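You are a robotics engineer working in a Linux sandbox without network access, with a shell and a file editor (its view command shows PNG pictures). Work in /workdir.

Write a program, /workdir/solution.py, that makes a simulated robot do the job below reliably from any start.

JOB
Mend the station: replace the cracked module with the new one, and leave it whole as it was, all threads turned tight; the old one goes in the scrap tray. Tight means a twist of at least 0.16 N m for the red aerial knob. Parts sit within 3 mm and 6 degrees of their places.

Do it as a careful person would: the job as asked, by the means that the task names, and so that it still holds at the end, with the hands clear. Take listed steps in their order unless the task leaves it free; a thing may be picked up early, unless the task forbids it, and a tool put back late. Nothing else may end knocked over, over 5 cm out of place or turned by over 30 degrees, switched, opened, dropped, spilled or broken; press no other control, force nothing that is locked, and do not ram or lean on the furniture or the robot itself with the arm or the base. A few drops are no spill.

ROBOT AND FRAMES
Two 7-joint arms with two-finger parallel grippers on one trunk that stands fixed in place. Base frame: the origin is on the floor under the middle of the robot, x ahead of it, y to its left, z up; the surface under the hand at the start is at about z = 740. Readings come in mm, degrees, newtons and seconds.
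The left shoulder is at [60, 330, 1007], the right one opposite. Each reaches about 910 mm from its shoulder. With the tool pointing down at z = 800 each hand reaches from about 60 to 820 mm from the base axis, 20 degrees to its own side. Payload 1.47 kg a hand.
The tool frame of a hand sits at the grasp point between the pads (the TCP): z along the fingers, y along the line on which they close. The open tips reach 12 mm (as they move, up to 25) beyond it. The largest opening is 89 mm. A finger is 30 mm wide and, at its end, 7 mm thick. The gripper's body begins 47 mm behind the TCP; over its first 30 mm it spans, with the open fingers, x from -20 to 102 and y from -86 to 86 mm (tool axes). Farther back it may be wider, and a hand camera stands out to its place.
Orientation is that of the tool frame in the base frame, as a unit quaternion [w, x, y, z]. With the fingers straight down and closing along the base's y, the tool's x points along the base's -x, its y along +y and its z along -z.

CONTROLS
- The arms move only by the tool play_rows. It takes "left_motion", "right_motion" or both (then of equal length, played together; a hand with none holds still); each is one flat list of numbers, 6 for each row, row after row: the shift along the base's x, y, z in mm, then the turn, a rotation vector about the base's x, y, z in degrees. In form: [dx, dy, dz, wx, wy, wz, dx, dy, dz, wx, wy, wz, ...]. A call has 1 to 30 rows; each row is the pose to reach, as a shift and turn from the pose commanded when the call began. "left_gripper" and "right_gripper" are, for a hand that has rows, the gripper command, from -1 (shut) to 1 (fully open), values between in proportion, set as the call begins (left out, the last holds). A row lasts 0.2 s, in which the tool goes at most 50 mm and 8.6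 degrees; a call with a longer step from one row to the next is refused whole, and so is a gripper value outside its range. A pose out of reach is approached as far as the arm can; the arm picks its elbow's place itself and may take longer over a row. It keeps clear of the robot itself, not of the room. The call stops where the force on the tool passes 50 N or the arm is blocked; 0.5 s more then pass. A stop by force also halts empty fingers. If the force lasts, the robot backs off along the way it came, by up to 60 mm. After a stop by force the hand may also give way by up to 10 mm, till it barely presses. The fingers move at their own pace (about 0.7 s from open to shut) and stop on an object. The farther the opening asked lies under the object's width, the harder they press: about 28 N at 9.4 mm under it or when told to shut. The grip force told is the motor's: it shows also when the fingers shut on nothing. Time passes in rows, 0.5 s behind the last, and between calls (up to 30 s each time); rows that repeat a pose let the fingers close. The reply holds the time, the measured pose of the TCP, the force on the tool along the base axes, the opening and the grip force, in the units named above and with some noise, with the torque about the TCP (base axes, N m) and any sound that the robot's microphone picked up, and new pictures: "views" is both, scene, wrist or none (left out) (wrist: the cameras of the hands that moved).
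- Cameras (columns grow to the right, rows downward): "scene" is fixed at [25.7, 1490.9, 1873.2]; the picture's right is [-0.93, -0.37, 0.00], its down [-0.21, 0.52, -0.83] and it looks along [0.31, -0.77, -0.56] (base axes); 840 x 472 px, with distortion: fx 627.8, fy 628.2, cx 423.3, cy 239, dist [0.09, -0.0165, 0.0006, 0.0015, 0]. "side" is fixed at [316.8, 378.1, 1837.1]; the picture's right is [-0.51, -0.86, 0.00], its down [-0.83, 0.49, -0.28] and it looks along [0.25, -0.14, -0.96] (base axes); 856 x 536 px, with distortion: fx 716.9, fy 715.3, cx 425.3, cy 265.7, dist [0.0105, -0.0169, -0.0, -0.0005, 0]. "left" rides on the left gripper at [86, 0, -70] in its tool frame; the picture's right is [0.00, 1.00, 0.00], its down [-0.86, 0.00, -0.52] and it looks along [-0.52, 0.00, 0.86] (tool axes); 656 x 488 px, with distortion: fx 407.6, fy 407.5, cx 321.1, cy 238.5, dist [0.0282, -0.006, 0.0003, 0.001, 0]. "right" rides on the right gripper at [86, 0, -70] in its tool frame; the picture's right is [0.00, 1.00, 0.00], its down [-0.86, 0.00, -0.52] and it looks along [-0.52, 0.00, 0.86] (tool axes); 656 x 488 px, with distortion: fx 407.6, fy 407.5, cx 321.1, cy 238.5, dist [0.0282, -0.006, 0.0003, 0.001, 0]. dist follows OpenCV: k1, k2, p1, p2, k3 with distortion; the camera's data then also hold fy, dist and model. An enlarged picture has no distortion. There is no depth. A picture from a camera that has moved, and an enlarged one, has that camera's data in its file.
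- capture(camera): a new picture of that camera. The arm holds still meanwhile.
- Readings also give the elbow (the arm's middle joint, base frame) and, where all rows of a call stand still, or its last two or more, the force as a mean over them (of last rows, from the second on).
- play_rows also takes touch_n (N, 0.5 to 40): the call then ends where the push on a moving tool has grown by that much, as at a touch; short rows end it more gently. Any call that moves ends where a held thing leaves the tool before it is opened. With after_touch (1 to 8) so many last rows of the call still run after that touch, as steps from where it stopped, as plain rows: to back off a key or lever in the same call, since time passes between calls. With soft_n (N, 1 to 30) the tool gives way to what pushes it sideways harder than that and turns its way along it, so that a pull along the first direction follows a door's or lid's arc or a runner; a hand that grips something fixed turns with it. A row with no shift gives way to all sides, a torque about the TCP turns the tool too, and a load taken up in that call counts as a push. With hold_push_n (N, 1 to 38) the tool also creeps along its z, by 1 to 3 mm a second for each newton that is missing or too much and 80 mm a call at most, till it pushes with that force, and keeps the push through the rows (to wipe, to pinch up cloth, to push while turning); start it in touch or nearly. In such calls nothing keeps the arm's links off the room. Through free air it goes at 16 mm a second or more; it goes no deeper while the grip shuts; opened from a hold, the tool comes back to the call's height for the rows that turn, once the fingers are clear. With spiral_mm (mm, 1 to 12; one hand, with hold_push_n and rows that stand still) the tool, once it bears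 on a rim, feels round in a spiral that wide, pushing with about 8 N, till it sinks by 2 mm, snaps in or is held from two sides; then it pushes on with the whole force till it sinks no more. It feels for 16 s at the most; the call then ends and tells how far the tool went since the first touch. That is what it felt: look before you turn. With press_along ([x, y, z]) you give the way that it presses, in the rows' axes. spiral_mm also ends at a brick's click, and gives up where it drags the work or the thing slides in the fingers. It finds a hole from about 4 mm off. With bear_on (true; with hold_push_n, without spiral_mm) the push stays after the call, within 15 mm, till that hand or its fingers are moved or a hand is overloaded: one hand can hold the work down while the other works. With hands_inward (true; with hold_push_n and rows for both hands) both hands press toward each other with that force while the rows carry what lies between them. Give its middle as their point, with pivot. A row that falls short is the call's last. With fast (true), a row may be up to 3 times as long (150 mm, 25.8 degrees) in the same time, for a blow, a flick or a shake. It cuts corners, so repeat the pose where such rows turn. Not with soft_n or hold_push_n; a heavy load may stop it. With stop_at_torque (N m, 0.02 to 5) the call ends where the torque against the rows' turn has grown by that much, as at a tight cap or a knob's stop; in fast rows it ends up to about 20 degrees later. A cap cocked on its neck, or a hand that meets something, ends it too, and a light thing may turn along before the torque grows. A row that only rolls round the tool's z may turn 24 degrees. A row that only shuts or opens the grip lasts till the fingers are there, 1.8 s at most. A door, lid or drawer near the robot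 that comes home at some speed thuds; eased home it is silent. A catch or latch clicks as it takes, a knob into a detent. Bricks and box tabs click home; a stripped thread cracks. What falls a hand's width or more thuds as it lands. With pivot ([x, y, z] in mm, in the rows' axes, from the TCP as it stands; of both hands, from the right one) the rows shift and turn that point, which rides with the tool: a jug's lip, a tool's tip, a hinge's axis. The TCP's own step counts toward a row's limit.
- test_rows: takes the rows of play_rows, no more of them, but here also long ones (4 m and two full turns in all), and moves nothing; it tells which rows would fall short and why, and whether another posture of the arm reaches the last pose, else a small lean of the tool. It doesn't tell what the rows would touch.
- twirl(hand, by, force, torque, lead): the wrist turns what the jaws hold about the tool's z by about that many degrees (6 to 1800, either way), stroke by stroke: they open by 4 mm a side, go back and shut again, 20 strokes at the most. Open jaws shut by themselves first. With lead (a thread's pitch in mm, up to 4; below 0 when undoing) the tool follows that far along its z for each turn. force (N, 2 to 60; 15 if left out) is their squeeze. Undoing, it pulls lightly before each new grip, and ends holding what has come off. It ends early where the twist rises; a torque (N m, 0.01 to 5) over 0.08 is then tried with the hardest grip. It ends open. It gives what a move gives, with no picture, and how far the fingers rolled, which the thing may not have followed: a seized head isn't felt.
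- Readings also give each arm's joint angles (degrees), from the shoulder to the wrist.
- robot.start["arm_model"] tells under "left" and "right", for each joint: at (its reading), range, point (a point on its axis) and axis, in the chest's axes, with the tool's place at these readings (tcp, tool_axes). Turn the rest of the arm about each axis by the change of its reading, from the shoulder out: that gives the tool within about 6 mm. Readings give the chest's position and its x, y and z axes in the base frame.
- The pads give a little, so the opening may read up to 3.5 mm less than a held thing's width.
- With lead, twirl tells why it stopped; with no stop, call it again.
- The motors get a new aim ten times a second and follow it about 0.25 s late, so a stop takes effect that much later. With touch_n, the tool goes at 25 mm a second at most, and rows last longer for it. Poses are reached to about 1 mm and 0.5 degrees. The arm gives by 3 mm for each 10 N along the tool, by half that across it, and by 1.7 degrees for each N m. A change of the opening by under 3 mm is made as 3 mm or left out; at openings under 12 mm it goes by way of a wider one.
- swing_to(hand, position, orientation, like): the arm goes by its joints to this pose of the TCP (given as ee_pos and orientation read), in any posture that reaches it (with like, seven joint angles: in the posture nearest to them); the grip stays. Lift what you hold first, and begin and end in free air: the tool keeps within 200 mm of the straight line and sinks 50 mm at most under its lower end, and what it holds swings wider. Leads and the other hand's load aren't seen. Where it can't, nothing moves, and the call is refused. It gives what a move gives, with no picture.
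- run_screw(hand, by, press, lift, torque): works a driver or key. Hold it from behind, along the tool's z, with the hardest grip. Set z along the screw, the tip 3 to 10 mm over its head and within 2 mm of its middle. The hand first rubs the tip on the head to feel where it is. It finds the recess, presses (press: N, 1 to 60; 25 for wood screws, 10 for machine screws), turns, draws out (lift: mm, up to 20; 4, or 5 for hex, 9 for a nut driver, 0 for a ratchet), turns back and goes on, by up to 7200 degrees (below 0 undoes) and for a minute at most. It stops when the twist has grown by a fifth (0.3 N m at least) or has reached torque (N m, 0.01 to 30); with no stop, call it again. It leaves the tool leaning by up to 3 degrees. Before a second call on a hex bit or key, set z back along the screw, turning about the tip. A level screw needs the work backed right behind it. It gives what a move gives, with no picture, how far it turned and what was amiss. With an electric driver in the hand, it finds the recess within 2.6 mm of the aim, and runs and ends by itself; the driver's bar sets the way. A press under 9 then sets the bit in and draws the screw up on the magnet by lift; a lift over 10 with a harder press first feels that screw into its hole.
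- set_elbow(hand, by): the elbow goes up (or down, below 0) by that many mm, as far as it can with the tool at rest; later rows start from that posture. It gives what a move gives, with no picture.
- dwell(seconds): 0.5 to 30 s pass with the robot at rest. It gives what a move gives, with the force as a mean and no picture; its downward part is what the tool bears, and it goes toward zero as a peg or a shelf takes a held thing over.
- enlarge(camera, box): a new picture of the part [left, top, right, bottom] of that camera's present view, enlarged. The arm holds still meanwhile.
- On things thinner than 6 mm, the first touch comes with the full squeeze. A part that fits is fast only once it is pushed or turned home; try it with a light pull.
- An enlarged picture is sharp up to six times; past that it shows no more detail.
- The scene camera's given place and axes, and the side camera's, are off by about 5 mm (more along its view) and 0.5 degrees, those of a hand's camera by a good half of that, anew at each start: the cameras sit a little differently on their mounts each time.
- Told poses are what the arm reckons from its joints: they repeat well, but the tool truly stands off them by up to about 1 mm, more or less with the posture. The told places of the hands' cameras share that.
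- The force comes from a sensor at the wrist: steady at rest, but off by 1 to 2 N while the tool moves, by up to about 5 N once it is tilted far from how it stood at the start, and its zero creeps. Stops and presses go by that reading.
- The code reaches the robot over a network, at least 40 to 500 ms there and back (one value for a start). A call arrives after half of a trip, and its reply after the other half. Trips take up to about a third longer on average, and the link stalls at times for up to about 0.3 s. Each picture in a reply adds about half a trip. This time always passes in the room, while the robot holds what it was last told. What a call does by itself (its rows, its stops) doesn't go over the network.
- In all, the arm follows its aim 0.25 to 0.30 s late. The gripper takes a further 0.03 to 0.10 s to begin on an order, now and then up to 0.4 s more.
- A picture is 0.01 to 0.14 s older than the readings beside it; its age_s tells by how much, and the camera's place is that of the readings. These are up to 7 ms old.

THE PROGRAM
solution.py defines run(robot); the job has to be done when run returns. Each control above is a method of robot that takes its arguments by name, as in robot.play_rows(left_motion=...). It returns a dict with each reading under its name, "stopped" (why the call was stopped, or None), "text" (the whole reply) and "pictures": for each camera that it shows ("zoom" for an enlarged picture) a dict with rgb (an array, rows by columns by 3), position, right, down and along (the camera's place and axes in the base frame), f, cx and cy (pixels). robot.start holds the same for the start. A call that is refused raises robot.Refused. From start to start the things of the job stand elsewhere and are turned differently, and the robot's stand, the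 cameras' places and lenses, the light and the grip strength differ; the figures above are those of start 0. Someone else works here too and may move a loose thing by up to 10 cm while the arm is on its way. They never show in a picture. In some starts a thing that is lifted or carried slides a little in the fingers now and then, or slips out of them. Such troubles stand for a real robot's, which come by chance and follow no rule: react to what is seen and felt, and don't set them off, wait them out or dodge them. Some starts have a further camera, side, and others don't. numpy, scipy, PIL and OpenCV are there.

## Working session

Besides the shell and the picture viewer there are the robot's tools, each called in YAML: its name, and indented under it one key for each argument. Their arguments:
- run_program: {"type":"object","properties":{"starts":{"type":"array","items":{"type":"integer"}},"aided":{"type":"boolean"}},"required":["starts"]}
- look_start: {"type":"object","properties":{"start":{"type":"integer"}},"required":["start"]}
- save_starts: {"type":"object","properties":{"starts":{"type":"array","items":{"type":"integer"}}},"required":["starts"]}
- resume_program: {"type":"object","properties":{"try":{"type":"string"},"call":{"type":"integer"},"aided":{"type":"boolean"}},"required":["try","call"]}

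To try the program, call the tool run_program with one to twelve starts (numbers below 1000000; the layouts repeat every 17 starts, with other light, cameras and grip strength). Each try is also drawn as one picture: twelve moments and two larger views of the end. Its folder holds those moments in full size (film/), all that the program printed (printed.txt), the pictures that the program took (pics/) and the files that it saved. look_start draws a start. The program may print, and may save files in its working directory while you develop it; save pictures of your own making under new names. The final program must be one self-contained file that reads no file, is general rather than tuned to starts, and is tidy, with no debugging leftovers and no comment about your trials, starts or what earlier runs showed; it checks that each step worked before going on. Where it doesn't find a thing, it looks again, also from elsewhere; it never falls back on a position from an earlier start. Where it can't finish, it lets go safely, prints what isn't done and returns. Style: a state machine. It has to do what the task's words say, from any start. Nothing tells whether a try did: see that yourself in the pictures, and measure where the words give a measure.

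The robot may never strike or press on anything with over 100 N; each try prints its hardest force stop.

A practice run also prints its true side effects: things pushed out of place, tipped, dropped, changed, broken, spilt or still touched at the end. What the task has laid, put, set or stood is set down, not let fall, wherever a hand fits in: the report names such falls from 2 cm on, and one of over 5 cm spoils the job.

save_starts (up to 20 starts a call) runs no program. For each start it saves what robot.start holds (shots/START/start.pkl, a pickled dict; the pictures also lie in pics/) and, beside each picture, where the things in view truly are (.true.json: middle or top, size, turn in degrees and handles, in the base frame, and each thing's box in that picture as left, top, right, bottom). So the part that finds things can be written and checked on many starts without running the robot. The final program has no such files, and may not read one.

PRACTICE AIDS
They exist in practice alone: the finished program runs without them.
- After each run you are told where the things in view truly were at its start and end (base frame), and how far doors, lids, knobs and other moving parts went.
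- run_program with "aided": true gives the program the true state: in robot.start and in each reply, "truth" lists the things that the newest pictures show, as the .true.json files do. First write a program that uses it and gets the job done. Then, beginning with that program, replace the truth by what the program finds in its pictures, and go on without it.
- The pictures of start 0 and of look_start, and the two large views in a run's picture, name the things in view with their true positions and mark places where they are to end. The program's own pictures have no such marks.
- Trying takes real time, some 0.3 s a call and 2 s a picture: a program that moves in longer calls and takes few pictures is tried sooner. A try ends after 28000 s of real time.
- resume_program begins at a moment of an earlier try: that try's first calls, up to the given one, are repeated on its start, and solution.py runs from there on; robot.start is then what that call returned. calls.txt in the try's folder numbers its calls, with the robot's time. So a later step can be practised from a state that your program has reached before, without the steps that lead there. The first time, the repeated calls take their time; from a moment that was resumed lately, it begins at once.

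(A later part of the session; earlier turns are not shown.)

```bash
cd /workdir; sed -n 1,420p src/h_job.py
```

```text
# ----------------------------------------------------------------------------- the state machine

MOST_SETBACKS, MOST_STEPS = 14, 400
NUDGE = 130.0                           # how far from its last place a thing is looked for
FAIR_FIT, GOOD_FIT, SURE_FIT = 0.42, 0.5, 0.65
LOOKOUTS = (520, 20, 0), (430, -30, 140), (420, 300, -140), (520, 330, 0), (450, -60, -140)  # x, y, winding
STROKE = 305.0                          # how far the knob is turned with one grip
LIGHT, HEAVY = 2.5, 4.0                 # how far the hand is pressed down on the knob
TWISTS = (0.27, 3), (0.27, 4), (0.21, 5), (0.19, 6)     # tries at tightening: N m, and degrees a row


def turns_of(part, step):
    """The turns under which a part has to be looked for."""
    return np.arange(0, part.period or 1, step)


def doubt_of(part, shift, height, lean, yaw):
    return shift, shift, height, lean, lean, yaw if part.period else 0


def stances_of(part):
    """The ways in which a part may rest on the origin, each with the turns under which to look for it."""
    stances = [(ORIGIN, turns_of(part, 10))]
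    if part is KNOB:
        stances.append((Pose([0, 0, 16.5], turn([0, 107, 0])), np.arange(0, 360, 20)))
    elif not part.period:
        stances.append((Pose([0, 0, part.width / 2], turn([0, 90, 0])), np.arange(0, 180, 20)))
    return stances


def merit(fit, expected):
    """The quality of a fit, with a bonus for what is likely: that the part is as it was, and that it stands."""
    unchanged = apart(fit.pose.p, expected.p) < 3.5 and abs(fit.pose.lean - expected.lean) < 10
    return fit.quality + (fit.quality >= GOOD_FIT) * (0.1 * unchanged + 0.05 * (fit.pose.lean < 50))


class Job:
    """Each state is a method that returns the next state, or None at the end."""

    def __init__(self, robot):
        self.robot = robot
        self.left, self.right = Hand(robot, "left"), Hand(robot, "right")
        self.hand = self.left               # the one at work; the other one rests
        self.part = None                    # the one being dealt with
        self.table = Table()
        self.unsure = {STAND, NEW, TRAY}    # things to be looked for before going on
        self.stray = None                   # a part that lies too near the station to be taken
        self.scrapped = self.tight = False
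        self.setbacks = 0

    def run(self):
        state, steps = self.survey, 0
        while state:
            try:
                state = state()
            except (Setback, self.robot.Refused) as trouble:
                print(f"Setback in {state.__name__}: {trouble}")
                state = self.recover if state != self.give_up else None
                self.setbacks += 1
            steps += 1
            if state and (self.setbacks > MOST_SETBACKS or steps > MOST_STEPS):
                state = self.give_up

    # Deciding

    def choose(self):
        table = self.table
        if STAND in self.unsure:
            return self.measure_station
        if self.unsure:
            self.part = max(self.unsure, key=lambda part: part.name)
            return self.find_part
        if self.stray:
            self.part = self.stray
            return self.fetch_to_move
        if not table.is_sound():
            self.part = table.top
            return self.unscrew if self.part is KNOB else self.take_off
        if not self.scrapped:
            self.part = CRACKED
            return self.fetch_for_tray
        if len(table.stack) < len(MENDED):
            self.part = MENDED[len(table.stack)]
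            return self.fetch_for_rod
        self.part = KNOB
        return self.inspect if self.tight else self.screw_on

    def here(self, part):
        """The aim of taking a part where it is."""
        pose = self.table.pose(part)
        if part in self.table.stack:
            return Aim(pose, self.table.tip_z + CLEAR - pose.p[2], [0], tuple(self.table.stack))
        return Aim(pose, HOVER, [0], (TRAY,) if self.table.in_the_tray(part) else ())

    def on_rod(self, part):
        pose = self.table.stand.raised(part.seat).turned(self.table.home_yaw.get(part, 0))
        return Aim(pose, ROD_TIP + CLEAR - part.seat, any_turn(part.period), tuple(self.table.stack))

    def in_tray(self):
        return Aim(Pose(self.table.loose[TRAY].outer(TRAY_FLOOR * UP)), HOVER, any_turn(), (TRAY,))

    def use(self, hand):
        if hand is not self.hand:
            self.hand.withdraw()
            self.hand = hand
            hand.assume(READY)
        return hand

    # Looking

    def survey(self):
        """Get a first idea of the table from the pictures at the start."""
        views = [hand.view_in(self.robot.start) for hand in (self.left, self.right)]
        for view in views:
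            self.table.floor.add(view)
        for pose in self.glimpse(views, self.table.station(), [(ORIGIN, turns_of(ARRAY, 20))])[:1]:
            self.table.stand = Pose(pose.p)
        for part in (NEW, TRAY):
            for pose in self.glimpse(views, alone(part), stances_of(part)[:1])[:1]:
                self.table.loose[part] = pose
        self.right.withdraw()
        return self.choose

    def likeliest(self, fits):
        """The poses of these fits, the best first, without those on the drawings of the leaflet."""
        poses = [fit.pose for fit in sorted(fits, key=lambda fit: -fit.quality)]
        return [pose for pose in poses if self.table.floor.before_leaflet(pose.p) > 0]

    def glimpse(self, views, body, stances):
        """The likeliest places of a body anywhere on the table."""
        middle = Pose([600, 100, BOARD_Z])
        return self.likeliest(fit for view in views for stance, turns in stances
                              for fit in candidates(view, body, middle @ stance, 480, turns))[:2]

    def guesses(self, last, body, stances):
        """Places to look closely at: the last known one, then those that views from elsewhere suggest."""
        if last:
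            yield last
        for x, y, winding in LOOKOUTS:
            view = self.use(self.left).look_at(np.array([x, y, TABLE_Z]), 395, winding)
            self.table.floor.add(view)
            yield from self.glimpse([view], body, stances)

    def look_down_on(self, point):
        """A view of a point from as close as a hand can safely come; after each setback from another side."""
        point = np.array([point[0], max(point[1], WALL_Y + 130), point[2]])
        above = self.left.over(point + 150 * UP)
        beyond_left = point[1] < -100 and (self.left.slack(above) < -100 or self.left.berth(above) < 0)
        hand = self.use(self.right if beyond_left else self.left)
        winding = (None, 45, None, -45)[self.setbacks % 4]
        for distance in range(150, 300, 20):
            if self.table.clearance(hand.within_reach(hand.over(point + distance * UP, winding)), WIDE) > 25:
                break
        return hand.look_at(point, distance, winding)

    def settle(self, view, part, guess):
        """Fits of a loose part close to a guess."""
        body, others = alone(part), self.table.solids(part)
        if guess.lean > 50:
            fits = [fit_near(view, body, guess, (10, 10, 7, 18, 18, 20), others)]
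        else:
            fits = [self.fit_standing(view, part, guess, others)]
        if part.limbs:
            fits.append(self.fit_standing(view, part, best_turn([view], part, fits[0].pose, others), others))
        return [fit for fit in fits if fit.pose.lean < 135 and wears_its_paint(view, part, fit.pose)]

    def fit_standing(self, view, part, guess, others):
        """The fit of a part that stands on level ground, unless the view clearly shows it aslant or on something."""
        ground = self.table.ground(guess.p)
        level = Pose(guess.p, about_z(guess.yaw)).at_height(ground)
        pose, quality = fit_near(view, alone(part), level, doubt_of(part, 10, 1.5, 0.3, 8), others)
        free = fit_near(view, alone(part), guess, doubt_of(part, 10, 7, 22, 8), others)
        differs = free.pose.lean > 6 or abs(free.pose.p[2] - ground) > 5.5 or quality < GOOD_FIT
        return free if differs and free.quality > quality + 0.04 else Fit(pose.at_height(ground), quality)

    def recognise(self, view, part, guess):
        """The pose of a loose part, if the view shows it at the guess or a little way off."""
        fits = [Fit(guess, 0.0), *self.settle(view, part, guess)]
        spot = Pose(guess.p, about_z(guess.yaw)).at_height(BOARD_Z - 3)
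        for stance, turns in stances_of(part):
            if max(merit(fit, guess) for fit in fits) < SURE_FIT + 0.05:
                turns = wrap(turns, part.period or 360)
                rough = candidates(view, alone(part), spot @ stance, NUDGE, turns, self.table.solids(part))
                fits += [fit for pose in self.likeliest(rough)[:3] for fit in self.settle(view, part, pose)]
        best = max(fits, key=lambda fit: merit(fit, guess))
        return best.pose if best.quality >= GOOD_FIT else None

    def find_part(self):
        part, table = self.part, self.table
        for guess in self.guesses(table.loose.pop(part, None), alone(part), stances_of(part)):
            view = self.look_down_on(guess.p)
            table.floor.add(view)
            pose = self.recognise(view, part, guess)
            if pose:
                table.loose[part] = pose
                self.unsure.remove(part)
                self.scrapped = table.in_the_tray(CRACKED)
                return self.choose
        raise Setback(f"the {part.name} is not to be found")

    def search_rod(self):
        """See whether a part that was lost over the station has fallen onto the rod."""
        table, part = self.table, self.part
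        view = self.use(self.left).look_at(table.stand.p, 250)
        height = THREAD_END - 2 if part is KNOB else table.stack[table.top].p[2] + table.top.height
        pose = Pose(table.stand.p, table.loose[part].R).raised(height)
        if part.limbs:
            pose = best_turn([view], part, pose, table.solids(part))
        pose, quality = fit_near(view, alone(part), pose, doubt_of(part, 2.5, 3, 5, 5), table.solids(part))
        if quality >= GOOD_FIT and table.on_the_rod(pose) and wears_its_paint(view, part, pose):
            table.stack[part] = Pose(height * UP, about_z(pose.yaw))
            del table.loose[part]
            self.unsure.remove(part)
        return self.choose

    def fit_seated(self, view, part, stand, height=2, yaw=5):
        """The fit of one part of the station."""
        others = placed(self.table.station(part), stand)
        return fit_near(view, alone(part), stand @ self.table.stack[part], doubt_of(part, 0.7, height, 0, yaw), others)

    def measure_turn(self, views, part, stand):
        """Note how a part of the station is turned."""
        table = self.table
        yaw = best_turn(views, part, stand @ table.stack[part], placed(table.station(part), stand)).yaw
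        table.set_yaw(part, yaw)
        misses = [wrap(self.fit_seated(view, part, stand).pose.yaw - yaw) for view in views]
        table.set_yaw(part, yaw + np.median(misses))

    def sight_station(self, view, guess):
        """The stand's pose if this view shows it near the guess; the turns of its parts are noted."""
        table, before = self.table, dict(self.table.stack)
        turns = turns_of(ARRAY, 20) if ARRAY in table.stack else [0]
        for pose, _ in candidates(view, table.station(), guess.at_height(BOARD_Z), NUDGE, turns)[:2]:
            stand = fit_near(view, table.station(ARRAY), Pose(pose.p), (8, 8, 6, 0.5, 0.5, 0)).pose
            for part in (part for part in reversed(before) if part.period):
                self.measure_turn([view], part, stand)
            fit = fit_near(view, table.station(), stand, (2, 2, 2, 0.5, 0.5, 0))
            if fit.quality >= FAIR_FIT:
                return fit.pose
            table.stack = dict(before)
        return None

    def measure_station(self):
        """Look at the station from all round, which gives its place and the camera's true mount."""
        table, hand = self.table, self.left
        ring_before = table.stack.get(RING)
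        for guess in self.guesses(table.stand, table.station(), [(ORIGIN, turns_of(ARRAY, 20))]):
            stand = self.sight_station(self.use(hand).look_at(guess.p, 290), guess)
            if stand:
                break
        else:
            raise Setback("the station is not to be found")
        sightings = []
        for winding in np.copysign(1, hand.roll) * np.array([135, 45, -45, -135]):
            view = hand.look_at(stand.at_height(BOARD_Z).p, 265, winding)
            table.floor.add(view)
            fit = fit_near(view, table.station(), stand, (12, 12, 3, 0.5, 0.5, 0))
            if fit.quality >= FAIR_FIT:
                sightings.append((view, fit.pose))
        if len(sightings) < 3:
            raise Setback("the station does not show clearly")
        hand.mount, table.stand = calibrate(sightings, table.station(), hand.mount)
        for part in (part for part in table.stack if part.period):
            self.measure_turn([view for view, _ in sightings], part, table.stand)
        if not table.home_yaw:
            table.home_yaw = {part: table.stack[part].yaw for part in (RING, ARRAY)}
        elif ring_before:
            drift = wrap(table.stack[RING].yaw - ring_before.yaw, RING.period)
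            table.home_yaw = {part: yaw + drift for part, yaw in table.home_yaw.items()}
        self.unsure.remove(STAND)
        return self.choose

    def check_station(self, view):
        """Make sure that the stand is where it was measured, and follow it if it has crept."""
        table = self.table
        held = placed(alone(self.hand.part), self.hand.load) if self.hand.part else []
        fit = fit_near(view, table.station(), table.stand, (8, 8, 0, 0, 0, 0), held)
        if fit.quality < FAIR_FIT:
            self.unsure.add(STAND)
            raise Setback("the station is not as it was")
        if apart(fit.pose.p, table.stand.p) > 1.2:
            table.stand = fit.pose

    def check_grip(self, view):
        """Measure how the part sits in the fingers; False if that can't be seen."""
        hand, fits = self.hand, []
        for shift, lean in ((9, 15), (16, 40)):
            doubt = shift, 2.5, shift, 3, lean, 10 if hand.part.period else 0
            fits.append(fit_near(view, alone(hand.part), hand.load, doubt, axes=hand.pose.R))
            if fits[-1].quality >= SURE_FIT:
                break
        pose, quality = max(fits, key=lambda fit: fit.quality)
        if hand.part is KNOB and pose.lean < 4.5:       # it is too small to show so slight a lean
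            pose = Pose(pose.outer(KNOB.hold * UP) - KNOB.hold * UP, hand.load.R)
        if quality >= GOOD_FIT:
            hand.grip = hand.pose.inverse() @ pose
        return quality >= GOOD_FIT

    # Taking things up

    def still_there(self, part):
        """Look again at a loose part; False if it has moved by more than a little."""
        expected, pose = self.table.loose[part], self.recognise(self.hand.look(), part, self.table.loose[part])
        if not pose:
            self.unsure.add(part)
            raise Setback(f"the {part.name} is not where it was")
        self.table.loose[part] = pose
        return apart(pose.p, expected.p) < 12 and np.linalg.norm(turn_vector(pose.R @ expected.R.T)) < 15

    def reach_for(self, part, grasp):
        """Put the open fingers round a part; False if it turns out to be somewhere else."""
        hand, table = self.hand, self.table
        goal = table.pose(part) @ grasp
        hover = max(goal.p[2] + HOVER, table.tip_z + 35 if part in table.stack else 0)
        hand.travel(goal.at_height(hover), opening=WIDE)
        if part in table.stack:
            self.check_station(hand.look())
        elif not self.still_there(part):
            return False
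        goal = table.pose(part) @ grasp
        hand.move(hand.within_reach(goal.raised(part.height + 15)), opening=part.width + 20)
        if hand.feel(goal, force=3, step=5):
            raise Setback(f"the fingers have met something on the way to the {part.name}")
        if part in table.loose and not self.still_there(part):
            return False
        if apart((table.pose(part) @ grasp).p, goal.p) > 2.5:
            hand.feel(Pose((table.pose(part) @ grasp).p, goal.R).at_height(goal.p[2]), force=3)
        return True

    def take(self, part):
        """Grip the part between the fingers and lift it clear."""
        hand, table = self.hand, self.table
        hand.squeeze(part)
        hand.part, hand.grip = part, hand.pose.inverse() @ table.pose(part)
        hand.grip.p[1] -= hand.grip.outer(part.hold * UP)[1]
        if part is self.stray:
            self.stray = None
        if table.loose.pop(part, None):
            hand.move(hand.within_reach(hand.aim.raised(HOVER)), step=15)
        else:
            del table.stack[part]
            self.draw_off()

    def draw_off(self):
        hand = self.hand
        if not hand.slide(hand.pose.p[2] + self.table.tip_z + CLEAR - hand.load.p[2]):
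            raise Setback(f"the {hand.part.name} does not come off the rod")

    def take_off(self):
        hand, part = self.use(self.left), self.part
        plans = [([], self.park)]
        if part is CRACKED:
            plans.insert(0, ([self.in_tray()], self.scrap))
        elif list(self.table.stack) == MENDED[:len(self.table.stack)] and not self.table.sits_right(part):
            plans.insert(0, ([self.on_rod(part)], self.thread_on))
        for aims, next_state in plans:
            grasp = best_grasp(self.table, hand, part, grasps_of(part, part.pitch), self.here(part), *aims)
            if grasp:
                return self.pick_up(grasp, next_state)
        raise Setback(f"the {part.name} is out of reach")

    def fetch_for_tray(self):
        for hand in (self.left, self.right):
            grasp = best_grasp(self.table, hand, CRACKED, grasps_of(CRACKED, 0), self.here(CRACKED), self.in_tray())
            if grasp and not self.table.has_fallen(CRACKED):
                self.use(hand)
                return self.pick_up(grasp, self.scrap)
        return self.fetch_to_move

    def fetch_for_rod(self):
        part = self.part
        grasp = best_grasp(self.table, self.left, part, grasps_of(part, part.pitch), self.here(part), self.on_rod(part))
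        if not grasp or self.table.has_fallen(part):
            return self.fetch_to_move
        self.use(self.left)
        return self.pick_up(grasp, self.thread_on)

    def fetch_to_move(self):
        """Take a part up from above, to set it down where it can be taken as it is needed."""
        table, part = self.table, self.part
        pose, fallen = table.pose(part), table.has_fallen(part)
        grasps = tipping_grasps(part, pose, table.ground(pose.p)) if fallen else grasps_of(part, 0)
        for hand in (self.left, self.right):
            grasp = best_grasp(table, hand, part, grasps, self.here(part))
            if grasp:
                self.use(hand)
                return self.pick_up(grasp, self.stand_up if fallen else self.park)
        if RING not in table.stack or apart(pose.p, table.stand.p) > 220:
            raise Setback(f"no hand can get at the {part.name}")
        self.stray, self.part = part, table.top
        return self.take_off

    def pick_up(self, grasp, next_state):
        if not self.reach_for(self.part, grasp):
            return self.choose
        self.take(self.part)
        return next_state

    # Setting things down

    def handy(self, part, spot):
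        """Whether a part parked here could be taken on to where it has to go."""
        there = Aim(spot, HOVER, [0], ())
        if part is CRACKED:
            return any(best_grasp(self.table, hand, part, grasps_of(part, 0), there, self.in_tray())
                       for hand in (self.left, self.right))
        return bool(best_grasp(self.table, self.left, part, grasps_of(part, part.pitch), there, self.on_rod(part)))

    def parking_place(self):
        hand, table, part = self.hand, self.table, self.hand.part
        near = table.loose[TRAY].p if part is CRACKED else table.stand.p
        along = table.floor.board.yaw
        yaws = [hand.load.yaw, along, along + 90] if part is ARRAY else [hand.load.yaw]
        for spot in table.free_spots(part, yaws, near, hand.shoulder):
            aim = Aim(spot, HOVER, any_turn(180 if part is ARRAY else 0), ())
            ease, goal = best_placing(table, hand, part, hand.grip.inverse(), aim)
            if ease >= 10 and self.handy(part, goal):
                return goal
        raise Setback(f"there is no room to put the {part.name} down")
```

```bash
cd /workdir; sed -n 420,700p src/h_job.py; cat src/z_dev.py; cat x_knob.py x_knob2.py x_common.py
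```

```text
    def lower(self, goal, leeway):
        """Stand the part on what lies within leeway of the goal's height, and let go."""
        hand, part = self.hand, self.hand.part
        tool = goal @ hand.grip.inverse()
        hand.move(hand.within_reach(tool.raised(leeway + 30)))
        touched = hand.feel(tool.raised(-leeway), force=3)
        if hand.load.p[2] > goal.p[2] + 4:
            touched = hand.feel(tool.raised(-leeway), force=3)
        if not touched or hand.load.p[2] > goal.p[2] + leeway:
            raise Setback(f"the {part.name} has not come to stand where it should")
        self.table.loose[part] = Pose(hand.load.p, about_z(hand.load.yaw)).at_height(goal.p[2])
        hand.let_go()
        hand.move(hand.within_reach(hand.aim.raised(HOVER)))

    def park(self):
        hand, goal = self.hand, self.parking_place()
        try:
            hand.travel((goal @ hand.grip.inverse()).raised(HOVER))
            if self.check_grip(hand.look()):
                self.lower(goal, 11)
            else:
                self.unsure.add(hand.part)
                self.lower(goal, 22)
        except Setback:
            self.table.floor.bar(goal.p, 30)
            raise
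        return self.choose

    def stand_up(self):
        """Tip the hand back till the part that has lain on its side is upright enough to stand."""
        hand = self.hand
        hand.grip = grasp_at(TIPPED_HOLD, 0, TIPPED_PITCH).inverse()
        goal = self.parking_place()
        hand.travel((goal @ hand.grip.inverse()).raised(HOVER))
        self.unsure.add(hand.part)
        self.lower(goal, 15)
        return self.choose

    def scrap(self):
        hand, table = self.hand, self.table
        for _ in range(3):
            ease, goal = best_placing(table, hand, CRACKED, hand.grip.inverse(), self.in_tray())
            if ease < 0:
                return self.park
            hand.travel((goal @ hand.grip.inverse()).raised(HOVER + 30))
            view = hand.look()
            if not self.check_grip(view):
                return self.park
            tray = self.recognise(view, TRAY, table.loose[TRAY])
            if not tray:
                break
            moved, table.loose[TRAY] = apart(tray.p, table.loose[TRAY].p), tray
            if moved < 12:
                self.lower(Pose(self.in_tray().pose.p, goal.R), 11)
                self.scrapped = True
                return self.choose
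        self.unsure.add(TRAY)
        return self.park

    def thread_on(self):
        """Put the part in the hand on the rod, and lower it to its seat."""
        hand, table, part = self.left, self.table, self.part
        end, leeway = (THREAD_END - 3.5, 4) if part is KNOB else (part.seat, 3)
        for _ in range(3):
            aim = self.on_rod(part)
            if part is KNOB:
                swing = heading_of(hand.over(aim.pose.p, ROLL_LIMIT - 10)) - heading_of(hand.pose)
                aim = aim._replace(pose=aim.pose.turned(hand.load.yaw + swing), turns=[0])
            ease, goal = best_placing(table, hand, part, hand.grip.inverse(), aim)
            if ease < -3:
                return self.park
            hand.travel(goal.at_height(table.tip_z + 25) @ hand.grip.inverse())
            view = hand.look()
            if not self.check_grip(view):
                return self.park
            self.check_station(view)
            tool = Pose(table.stand.p, goal.R) @ hand.grip.inverse()
            if part is KNOB and np.hypot(*tool.R[:2, 2]) > 0.07:
                return self.park
            hand.move(tool.raised(ROD_TIP + CLEAR))
            blocked = not hand.slide(tool.p[2] + end - 7)
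            if blocked and abs(hand.load.p[2] - table.stand.p[2] - end) < leeway:
                break
            self.draw_off()
        else:
            self.unsure.add(STAND)
            return self.park
        if part is KNOB:
            return self.start_thread
        table.stack[part] = Pose(part.seat * UP, about_z(hand.load.yaw))
        hand.let_go()
        return self.check_seat

    def check_seat(self):
        """See how the part has come to sit on the rod."""
        hand, table, part = self.left, self.table, self.part
        hand.move(hand.within_reach(hand.aim.at_height(table.tip_z + 45)))
        hand.set_opening(WIDE)
        view = hand.look()
        self.check_station(view)
        fit = self.fit_seated(view, part, table.stand, height=8, yaw=15)
        if fit.quality >= FAIR_FIT:
            table.stack[part] = Pose((fit.pose.p[2] - table.stand.p[2]) * UP, fit.pose.R)
            if table.sits_right(part):
                table.stack[part].p[2] = part.seat
        return self.choose

    # The knob.  The stand is loose, so the hand presses it down while it turns.

    def at_knob(self):
        """The pose of the hand round the knob, at its present heading."""
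        return Pose((self.table.pose(KNOB) @ grasp_at(KNOB.hold, 0, 0)).p, hand_axes(heading_of(self.left.aim)))

    def reach_for_knob(self, winding):
        hand = self.use(self.left)
        place = self.table.pose(KNOB)
        self.reach_for(KNOB, grasp_at(KNOB.hold, heading_of(hand.over(place.p, winding)) - place.yaw, 0))

    def feel_for_rod(self):
        """The knob lies midway between the fingers, which tells where the rod is along their line."""
        hand, table = self.left, self.table
        across = unit(hand.pose.R[:, 1] * [1, 1, 0])
        table.stand = table.stand.shifted(across * ((hand.pose.p + GIVE * hand.push - table.stand.p) @ across))

    def grip_knob(self, winding):
        """Open, turn the hand to this winding, and take a new grip."""
        hand = self.left
        hand.spin(self.at_knob(), winding - hand.roll, opening=KNOB.width + 12)
        hand.unloaded = hand.force
        hand.squeeze(KNOB)
        self.feel_for_rod()

    def turn_knob(self, angle, press=LIGHT, **options):
        """Turn the knob in the fingers, following its thread; True if it has come tight."""
        hand, stack = self.left, self.table.stack
        start, roll, height = self.at_knob(), hand.roll, stack[KNOB].p[2]
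        rise = np.clip(height + PITCH * angle / 360, KNOB.seat, THREAD_END) - height
        stopped = hand.spin(start.raised(-press), angle, rise, **options)
        turned = hand.roll - roll + wrap(heading_of(hand.pose) - heading_of(start) - hand.roll + roll)
        stack[KNOB] = Pose(np.clip(height + PITCH * turned / 360, KNOB.seat, THREAD_END) * UP)
        self.feel_for_rod()
        return stopped

    def thread_holds(self):
        """Pull lightly at the knob in the fingers; if the thread holds it, ease off again."""
        hand = self.left
        start = hand.aim.at_height(hand.pose.p[2])
        for height in np.arange(0.0, 5.0, 0.8):
            hand.send([start.raised(height)] * 3)
            if hand.push[2] < -1.8:
                hand.move(start)
                return True
        return False

    def unscrew(self):
        hand, stack = self.left, self.table.stack
        self.tight = False
        self.reach_for_knob(-ROLL_LIMIT + 90)
        self.grip_knob(-ROLL_LIMIT + 90)
        self.grip_knob(-ROLL_LIMIT)
        self.turn_knob(90, HEAVY, step=8)
        for _ in range(16):
            self.grip_knob(-ROLL_LIMIT)
            self.turn_knob(STROKE)
            if stack[KNOB].p[2] >= THREAD_END and not self.thread_holds():
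                break
        else:
            raise Setback("the knob does not come off")
        del stack[KNOB]
        self.unsure.add(STAND)
        hand.part, hand.grip = KNOB, grasp_at(KNOB.hold, 0, 0).inverse()
        self.draw_off()
        return self.park

    def start_thread(self):
        """Turn the knob, pressed lightly on the rod's tip, until the thread has caught it."""
        hand, stack = self.left, self.table.stack
        for _ in range(3):
            hand.spin(hand.aim.raised(-LIGHT), -STROKE, -PITCH * STROKE / 360)
            if self.thread_holds():
                stack[KNOB] = Pose((THREAD_END - PITCH * STROKE / 360) * UP)
                hand.let_go()
                return self.turn_home
            hand.spin(hand.aim, STROKE)
            hand.slide(hand.aim.p[2] - 12)
        raise Setback("the knob's thread does not catch")

    def screw_on(self):
        self.reach_for_knob(ROLL_LIMIT - 10)
        return self.turn_home

    def turn_home(self):
        for _ in range(13):
            self.grip_knob(ROLL_LIMIT)
            nearly = self.table.stack[KNOB].p[2] < KNOB.seat + 2.5
            if self.turn_knob(-STROKE, step=12 if nearly else 23, stop_at_torque=0.08):
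                return self.tighten
        raise Setback("the knob does not come home")

    def tighten(self):
        """Turn on slowly until the twist is well over what is asked."""
        hand = self.left
        for twist, step in TWISTS:
            self.grip_knob(max(hand.roll, 0))
            self.tight = self.turn_knob(-26 * step, HEAVY, step=step, stop_at_torque=twist)
            if self.tight:
                print(f"The knob is turned to {twist} N m")
                hand.let_go()
                self.unsure.add(STAND)
                return self.choose
        return self.turn_home

    # Ending

    def inspect(self):
        """See that the knob is down on the stack and that the cracked module is in the tray."""
        hand, table = self.use(self.left), self.table
        table.stack[KNOB] = Pose(KNOB.seat * UP)
        fit = self.fit_seated(hand.look_at(table.stand.p, 245), KNOB, table.stand, height=10)
        height = fit.pose.p[2] - table.stand.p[2]
        if fit.quality >= GOOD_FIT and height > KNOB.seat + 2.5:
            table.stack[KNOB] = Pose(height * UP)
            print("The knob has jammed above its seat")
            self.setbacks += 1
            return self.unscrew
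        view = self.look_down_on(table.loose[TRAY].p)
        for part in (TRAY, CRACKED):
            pose = self.recognise(view, part, table.loose[part])
            if not pose:
                self.unsure |= {TRAY, CRACKED}
                raise Setback(f"the {part.name} is not where it was")
            table.loose[part] = pose
        self.scrapped = table.in_the_tray(CRACKED)
        return self.retire if self.scrapped else self.choose

    def retire(self):
        self.hand.withdraw()
        print("The station is mended")
        return None

    def recover(self):
        """Get the hand free after a setback, and put in doubt what may have changed."""
        hand, table = self.hand, self.table
        if hand.holding:
            if table.on_the_rod(hand.load):
                self.draw_off()
            return self.park
        lost = hand.part
        if lost:
            table.loose[lost] = Pose(hand.load.p, about_z(hand.load.yaw)).at_height(table.ground(hand.load.p))
            hand.part = hand.grip = None
        if self.part in table.stack:
            self.unsure.add(STAND)
        elif self.part:
            self.unsure.add(self.part)
        if hand.opening < 50:
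            hand.set_opening(min(hand.opening + 30, 55))
        hand.rise()
        return self.search_rod if lost and apart(table.loose[lost].p, table.stand.p) < 30 else self.choose

    def give_up(self):
        """Set down what is held, draw back, and tell what is left undone."""
        hand, table = self.hand, self.table
        undone = [f"the {part.name} is not in its place" for part in MENDED[1:] if part not in table.stack]
        undone += ["the parts on the stand do not all sit right"] * (not table.home_yaw or not table.is_sound())
        undone += ["the cracked module is not in the tray"] * (not self.scrapped)
        undone += ["the knob is not turned tight"] * (not self.tight)
        print("Not done: " + "; ".join(undone or ["the last check of the result"]))
        if hand.holding:
            hand.slide(hand.pose.p[2] + TABLE_Z - 10 - hand.load.p[2])
        hand.let_go()
        hand.withdraw()
        return None


def run(robot):
    Job(robot).run()


# ======== dev only
import pickle as _pk, time as _time, traceback as _tb
np.set_printoptions(precision=2, suppress=True, linewidth=220)
_S = dict(n=0, truth={}, t=0, job=None)
_print = print; _L = open('log.txt', 'w')
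def print(*a):
    _print(*a, file=_L, flush=True)
    if not str(a[0]).startswith((' ', '==')): _print(*a)
_as = Hand.swing
def _as2(self, g, j):
    try: _as(self, g, j)
    except self.robot.Refused: print('  swing refused'); raise
    finally: r = _S['reply']; print(f"  #{_S['calls']} swing {self.side[0]} @{self.pose.p.astype(int)} m{self.miss(g):.1f} J{[int(a) for a in r[self.side + '_joint angles']]} w{self.opening}", r['stopped'] or '', [l for l in r['text'].split('\n') if l.startswith(('sound', 'heard'))] or '')
Hand.swing = _as2
_note = Hand.note
def _note2(self, reply):
    _note(self, reply); _S['t'] = reply['t']; _tr(reply)
def _tr(reply):
    for t in reply.get('truth', []) if isinstance(reply.get('truth'), list) else []:
        if 'centre' in t: _S['truth'][t['name']] = t
Hand.note = _note2
_send = Hand.send
def _send2(self, poses, opening=None, **o):
    try:
        return _send(self, poses, opening, **o)
    finally:
        r = _S['reply']; e = [l[60:190] if 'out of reach' in l else l[:110] for l in r['text'].split('\n') if not l.startswith(('left_', 'right_', 'chest', 't:', 'left joints', 'right joints', 'stopped', 'truth'))]
        f = lambda v: ' '.join(f'{x:.1f}' for x in v); st = r['stopped'] or ''
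        print(f"  #{_S['calls']} {self.side[0]}{len(poses)} {' '.join(f'{k[:5]}{v}' for k, v in o.items())} @{f(self.pose.p)} e {f(self.pose.p - poses[-1].p)} h{wrap(heading_of(self.pose)):.0f} J{[int(a) for a in r[self.side + '_joint angles']]} s{self.slack(self.pose):.0f} w{self.opening} P {f(self.push)} T{self.twist} {'TOUCH' if 'changed by as much' in st else st[:110]} {e or ''}")
Hand.send = _send2
_vi = Hand.view_in
def _vi2(self, reply):
    _tr(reply); v = _vi(self, reply); _S['n'] += 1; v.n = _S['n']
    _pk.dump(dict(pic=reply['pictures'][self.side], p=self.pose.p, R=self.pose.R, w=self.opening, mount=(self.mount.p, self.mount.R), truth=dict(_S['truth'])), open(f"v{v.n}.pkl", 'wb'))
    ch = []
    for k, t in _S['truth'].items():
        now = np.r_[t['centre'], t['yaw'], t.get('tilt') or 0]; old = _S.setdefault('old', {}).get(k)
        if old is None or np.abs(now - old).max() > 1.5:
            _S['old'][k] = now
            if old is not None: ch.append(f"{k.split()[-2][:5]} {k.split()[-1][:5]} {now.astype(int).tolist()}")
    print(f"  view {v.n} (call {_S['calls']}) {'; '.join(ch)}")
    return v
Hand.view_in = _vi2
_fn = fit_near
_TN = {'stand': 'station stand', 'aerial knob': 'red aerial knob'}
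def fit_near(view, body, guess, doubt, others=(), axes=np.eye(3)):
    f = _fn(view, body, guess, doubt, others, axes); part = body[0][0]
    t = _S['truth'].get(_TN.get(part.name, part.name)); err = ''; F = lambda v: ' '.join(f'{x:.1f}' for x in v)
    if t:
        c = f.pose.outer((92.5 if part is STAND else 13.25 if part is RING else part.height / 2) * UP)
        err = f"| T {F(c - t['centre'])} y{wrap(f.pose.yaw - t['yaw'], part.period or 360):.1f} l{t.get('tilt')}"
    print(f"    fit v{view.n} {part.name.split()[0]}{len(body)} q{f.quality:.2f} p{paint_share(view, body, f.pose)[0]:.1f} @{F(f.pose.p)} y{f.pose.yaw:.1f} l{f.pose.lean:.1f} mv {F((f.pose.p - guess.p) @ axes)} r {F(turn_vector(f.pose.R @ guess.R.T) @ axes)} {err}")
    return f
_cal = calibrate
def calibrate(s, body, mount):
    m, p = _cal(s, body, mount); print('  CAL', m.p, turn_vector(m.R), p.p); return m, p
for _n in ('survey choose find_part measure_station take_off fetch_for_tray fetch_for_rod fetch_to_move park scrap thread_on check_seat unscrew start_thread screw_on turn_home tighten inspect recover give_up retire search_rod stand_up').split():
    if hasattr(Job, _n):
        def _w(f):
            def g(self):
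                if f.__name__ != 'choose': print(f"== {f.__name__} {self.part.name if self.part else ''} t={_S['t']:.0f} call {_S['calls']}")
                return f(self)
            g.__name__ = f.__name__; return g
        setattr(Job, _n, _w(getattr(Job, _n)))
class _R:
    def __init__(s, r): s.r = r; s.start = r.start; s.Refused = r.Refused; _S['calls'] = 0
    def __getattr__(s, k):
        def f(**a):
            r = getattr(s.r, k)(**a); _S['calls'] += 1; _S['reply'] = r; return r
        return f
def run(robot):
    t = _time.time()
    try: Job(_R(robot)).run()
    except SystemExit: print('ABORT')
    except Exception: print(_tb.format_exc())
    print('END robot time', _S['t'], 'real', _time.time() - t, 'calls', _S['calls'])

_s3=Hand.send
def _s4(self,poses,opening=None,**o):
    r=_s3(self,poses,opening,**o)
    if len(poses)>3 or opening==0:
        T={t['name']:t for t in self.robot.r.capture(camera='scene')['truth'] if 'centre' in t}
        print('     ',' '.join(f"{n.split()[-1]} {T[n]['centre']} y{T[n]['yaw']:.0f} l{T[n].get('tilt')}" for n in ('station stand','red aerial knob') if n in T),'est',J.table.stand.p[:2])
    return r
Hand.send=_s4
def run(robot):
    global J
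    J=Job(_R(robot)); t=J.table; h=J.left
    t.stand=Pose([*h.pose.p[:2],748]); t.stack={p:Pose(p.seat*UP) for p in MENDED[:-1]}; t.home_yaw={RING:0,ARRAY:0}
    h.part,h.grip=KNOB,grasp_at(KNOB.hold,0,0).inverse(); J.part=KNOB; J.unsure=set()
    s=J.start_thread
    while s!=J.choose: s=s()

_s3=Hand.send
def _s4(self,poses,opening=None,**o):
    r=_s3(self,poses,opening,**o)
    if len(poses)>3 or opening==0:
        T={t['name']:t for t in self.robot.r.capture(camera='scene')['truth'] if 'centre' in t}
        print('     ',' '.join(f"{n.split()[-1]} {T[n]['centre']} y{T[n]['yaw']:.0f} l{T[n].get('tilt')}" for n in ('station stand','red aerial knob') if n in T),'est',J.table.stand.p[:2])
    return r
Hand.send=_s4
def run(robot):
    global J
    J=Job(_R(robot)); t=J.table; h=J.left
    t.stand=Pose([707.5,207.5,748]); t.stack={p:Pose(p.seat*UP) for p in MENDED[:-1]}; t.home_yaw={RING:0,ARRAY:0}
    t.stack[KNOB]=Pose((THREAD_END-1.27)*UP); h.let_go(); J.part=KNOB; J.unsure=set()
    s=J.turn_home
    while s!=J.choose: s=s()
for _f in ('a_head','b_shapes','c_parts','d_vision','e_fitting','f_hand'): print(open(f'src/{_f}.py').read())
print('''
np.set_printoptions(precision=2,suppress=True,linewidth=200)
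def truth(robot,names=('station stand','habitat ring','solar array','red aerial knob')):
    r=robot.capture(camera='scene');T={t['name']:t for t in r['truth'] if 'centre' in t}
    return ' | '.join(f"{n.split()[-1]} {T[n]['centre']} y{T[n]['yaw']} l{T[n].get('tilt')}" for n in names if n in T)
''')
```

```bash
cd /workdir; cat src/c_parts.py src/g_plan.py
```

```text
# ----------------------------------------------------------------------------- the things of the job
# Each has its own frame: the origin in the middle of its foot, z up.

@dataclass(eq=False)
class Part:
    name: str
    shapes: list
    core: np.ndarray        # points inside it, where a picture must show its paint
    hue: float              # of that paint; None for white and grey
    height: float
    cover: list             # circles that cover it as seen from above: x, y, radius
    period: float = 0       # the turn after which it looks the same again; 0 for a round part
    seat: float = 0         # the height of its foot over the foot of the stand
    width: float = 0        # where it is gripped
    hold: float = 0         # the height at which the pads take it
    jaws: tuple = tuple(range(0, 360, 10))    # the headings at which the fingers fit
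    pitch: float = 0        # the lean of the hand that keeps its palm off the rod
    limbs: tuple = ()       # further shapes, which show how it is turned


def loop(radius, z, count=8):
    return np.array([about_z(angle) @ [radius, 0, z] for angle in np.arange(count) * 360 / count])


def spoke(angle):
    return Turned([(3.5, 10), (3.5, 70)], smooth=True, frame=Pose([0, 0, 9], about_z(angle) @ turn([0, 90, 0])))


def wing(side):
    """The boom, the panel and the cells within its frame."""
    return [Slab([side * 22, 0, 7], 16, 6, 6, spacing=2.0), Slab([side * 66.5, 0, 5.5], 75, 40, 3),
            Slab([side * 66.5, 0, 5.5], 73, 37.4, 0)]


def module(name, hue):
    shape = chamfered(23, 40, 3, lines=(7.65, 10.3, 29.5, 32.1), bore=BORE)
    return Part(name, [shape], loop(13, 22), hue, 40, [(0, 0, 23)], seat=58, width=46, hold=26, pitch=35)


BORE, ROD_TIP, THREAD_END, PITCH = 5.9, 185.0, 183.7, 1.5
RED, ORANGE, YELLOW, WOOD, BLUE = -7, -33, -70, -76, 107

STAND = Part("stand", [Turned([(60, 0), (60, 12), (59, 13)], spacing=5), Turned([(12, 14), (9, 36)]),
                       Turned([(3.8, 36), (3.8, 182.5), (2.9, ROD_TIP)])],
             loop(45, 7), None, 13, [(0, 0, 60)])
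ENGINE = Part("engine", [chamfered(20, 22, 3, bore=BORE)], loop(10, 11), None, 22, [(0, 0, 20)], seat=36)
CRACKED, NEW = module("cracked module", YELLOW), module("new module", None)
RING = Part("habitat ring", [chamfered(16, 30, 3, bore=BORE), Torus(72, 9, 9, (18, 54))], loop(70, 9, 16), None, 30,
            [(0, 0, 81)], period=90, seat=98, width=32, hold=27, jaws=(45, 135, 225, 315), pitch=30,
            limbs=tuple(spoke(angle) for angle in range(0, 360, 90)))
CREW = Part("crew module", [chamfered(18, 26, 3, lines=(11, 15), bore=BORE)], loop(11, 19), ORANGE, 26, [(0, 0, 18)],
            seat=128, width=36, hold=15.5)
ARRAY = Part("solar array", [chamfered(15, 20, 3, bore=BORE)],
             np.array([[x, y, 5] for x in (-90, -71, -43, 43, 71, 90) for y in (-5, 5)]), BLUE, 20,
             [(x, 0, 26) for x in (-86, -55, -20, 20, 55, 86)],
             period=180, seat=154, width=30, hold=15, jaws=(15, 165, 195, 345), limbs=(*wing(-1), *wing(1)))
KNOB = Part("aerial knob", [Turned([(14.3, 0), (13.9, 14)], spacing=1.5), Turned([(1.9, 22), (1.5, 32)], spacing=1.0),
                            Turned([(13.9, 14), (7.5, 20.5), (1.9, 22.5)], smooth=True, spacing=1.5)],
            loop(7, 9), RED, 33, [(0, 0, 14)], seat=174, width=28, hold=15)
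TRAY = Part("scrap tray", [Slab([0, 0, 26], 120, 100, 22, corner=10), Slab([0, 0, 1], 116, 96, 0, corner=10)],
            np.array([[x, y, 13] for x in (-45, 0, 45) for y in (-35, 0, 35)]), RED, 26,
            [(x, y, 36) for x in (-32, 0, 32) for y in (-22, 22)], period=180)
TRAY_FLOOR, STAND_BASE = 4.0, 13.0
BOARD_HALF = np.array([160.0, 400.0])

BROKEN = [STAND, ENGINE, CRACKED, RING, CREW, ARRAY, KNOB]
MENDED = [STAND, ENGINE, NEW, RING, CREW, ARRAY, KNOB]


# ----------------------------------------------------------------------------- what is known of the table

HOVER = 55.0                            # how high over its goal a hand stops to look
CLEAR = 12.0                            # how far over the rod's tip a part is free of it
WALL_Y = -400.0                         # a hand never goes farther to the right


class Table:
    """Where the things are.  Parts on the stand are in stack, in its frame; the others in loose."""

    def __init__(self):
        self.stand = None
        self.stack = {part: Pose(part.seat * UP) for part in BROKEN}
        self.loose = {}
        self.home_yaw = {}              # how the parts that show a turn belong on the stand
        self.floor = Floor()

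    @property
    def top(self):
        return list(self.stack)[-1]

    @property
    def tip_z(self):
        return self.stand.p[2] + ROD_TIP

    def station(self, without=None):
        return [(part, place) for part, place in self.stack.items() if part is not without]

    def solids(self, without):
        """The shapes that may hide the given part."""
        return placed(self.station(without), self.stand)

    def pose(self, part):
        return self.stand @ self.stack[part] if part in self.stack else self.loose[part]

    def set_yaw(self, part, yaw):
        self.stack[part] = Pose(self.stack[part].p, about_z(yaw))

    def sits_right(self, part):
        place = self.stack[part]
        twisted = part.period and abs(wrap(place.yaw - self.home_yaw[part], part.period)) > 3.5
        return part is KNOB or (abs(place.p[2] - part.seat) < 2.5 and not twisted)

    def is_sound(self):
        """Whether the station is right as far as it is built."""
        return all(part is wanted and self.sits_right(part) for part, wanted in zip(self.stack, MENDED))

    def on_the_rod(self, pose):
        return apart(pose.p, self.stand.p) < 12 and pose.p[2] < self.tip_z + CLEAR - 3

    def ground(self, point):
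        """The height at which a loose thing would rest at this point."""
        if self.stand and apart(point, self.stand.p) < 55:
            return self.stand.p[2] + STAND_BASE
        return float(self.floor.height(point))

    def has_fallen(self, part):
        return self.loose[part].lean > 50

    def in_the_tray(self, part):
        if not {part, TRAY} <= set(self.loose):
            return False
        middle = self.loose[TRAY].inner(self.loose[part].outer(part.height / 2 * UP))
        return bool(np.all(np.abs(middle) < [45, 35, 35]))

    def posts(self, *without):
        """Everything but the given parts as upright cylinders: x, y, radius, top."""
        posts = [] if STAND in without else [[*self.stand.p[:2], 4.0, self.tip_z]]
        for part in (part for part in [*self.stack, *self.loose] if part not in without):
            pose, half = self.pose(part), part.height / 2
            upright, aslant = np.abs(pose.R[2, 2]), np.hypot(*pose.R[:2, 2])
            for x, y, radius in part.cover:
                x, y, z = pose.outer([x, y, half])
                posts.append([x, y, np.hypot(radius, half * aslant), z + half * upright + radius * aslant])
        return np.array(posts)

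    def clearance(self, tool, opening, *without):
        """How near a hand at this pose comes to the room and to things other than the given ones."""
        fingers, rest = (tool.outer(points) for points in hull(opening))
        points, posts = np.vstack([fingers, rest]), self.posts(*without)
        if np.any(fingers[:, 2] < self.floor.height(fingers) - 1.5):
            return -1.0
        beside = np.linalg.norm(points[:, None, :2] - posts[:, :2], axis=2) - posts[:, 2]
        return min(np.maximum(beside, points[:, None, 2] - posts[:, 3]).min(), self.floor.before_leaflet(points).min(),
                   np.min(rest[:, 2] - self.floor.height(rest)), points[:, 1].min() - WALL_Y)

    def free_spots(self, part, yaws, near, shoulder):
        """Poses on bare ground with room for the part, the handiest first."""
        places, posts, spots = self.floor.places[::3, ::3].reshape(-1, 3), self.posts(part), []
        circles = np.array([*part.cover, (0, 0, 36)], float)
        cost = np.linalg.norm((places - near)[:, :2], axis=1)
        cost += 2 * np.maximum(np.linalg.norm((places - shoulder)[:, :2], axis=1) - 600, 0)
        for point, radius in self.kept_free(part, near, shoulder):
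            cost += 3 * np.maximum(radius + circles[:, 2].max() - np.linalg.norm((places - point)[:, :2], axis=1), 0)
        for i, yaw in enumerate(yaws):
            middles = places[:, None, :2] + circles[:, :2] @ about_z(yaw)[:2, :2].T
            gaps = np.linalg.norm(middles[:, :, None] - posts[:, :2], axis=3) - posts[:, 2]
            room = np.min(np.minimum(self.floor.room(middles) - 3, gaps.min(2) - 12) - circles[:, 2], 1)
            costs = cost + 6 * np.maximum(20 - room, 0) + 30 * (i > 0)
            spots += [(costs[k], Pose(places[k], about_z(yaw))) for k in np.flatnonzero(room >= 0)]
        spots.sort(key=lambda spot: spot[0])
        return [pose.at_height(self.floor.height(pose.p)) for _, pose in spots]

    def kept_free(self, part, near, shoulder):
        """Circles in which the part would be in the way later on."""
        circles = [(self.loose[thing].p, 125) for thing in (NEW, TRAY) if thing in self.loose and thing is not part]
        if part in (KNOB, CREW, NEW):
            circles.append((self.stand.p, 195))
        if part is not RING and CRACKED in self.stack and RING in self.stack:
            circles += [(spot.p, 130) for spot in self.free_spots(RING, [0], near, shoulder)[:1]]
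        return circles


# ----------------------------------------------------------------------------- choosing grasps and places

Aim = namedtuple("Aim", "pose lift turns inside")   # lift: how far the part must go straight up from there
Choice = namedtuple("Choice", "ease value")
EASY = 20.0


def any_turn(period=0):
    return sorted(wrap(np.arange(0, 360, period or 15)), key=abs)


def ease_at(table, hand, part, tool, aim):
    """The least of the margins that a hand has at a pose; below zero it won't do."""
    reach = min(hand.slack(tool), hand.slack(tool.raised(aim.lift))) - 4
    ease = min(reach, hand.berth(tool), ROLL_LIMIT - abs(hand.winding(tool)), EASY)
    return min(ease, 3 * (table.clearance(tool, part.width + 20, part, *aim.inside) - 3)) if ease > -5 else ease


def best_placing(table, hand, part, grasp, aim):
    """The turn of the part at an aim that suits the hand best; it is turned no more than need be."""
    best = Choice(-np.inf, None)
    for angle in aim.turns:
        pose = aim.pose @ ORIGIN.turned(angle)
        ease = ease_at(table, hand, part, pose @ grasp, aim)
        merit = ease - (angle != 0) * np.clip(ease / 2, 0, 8)
        if merit > best.ease:
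            best = Choice(merit, pose)
        if ease >= EASY:
            break
    return best


def best_grasp(table, hand, part, grasps, *aims):
    """The grasp with which a hand does best at all the aims, or None."""
    best = Choice(-np.inf, None)
    for grasp in grasps:
        bother = abs(hand.winding(aims[0].pose @ grasp) - hand.roll) / 100
        ease = EASY
        for aim in aims:
            if ease > 0 and ease - bother > best.ease:
                ease = min(ease, best_placing(table, hand, part, grasp, aim).ease)
        if ease > 0 and ease - bother > best.ease:
            best = Choice(ease - bother, grasp)
    return best.value
```

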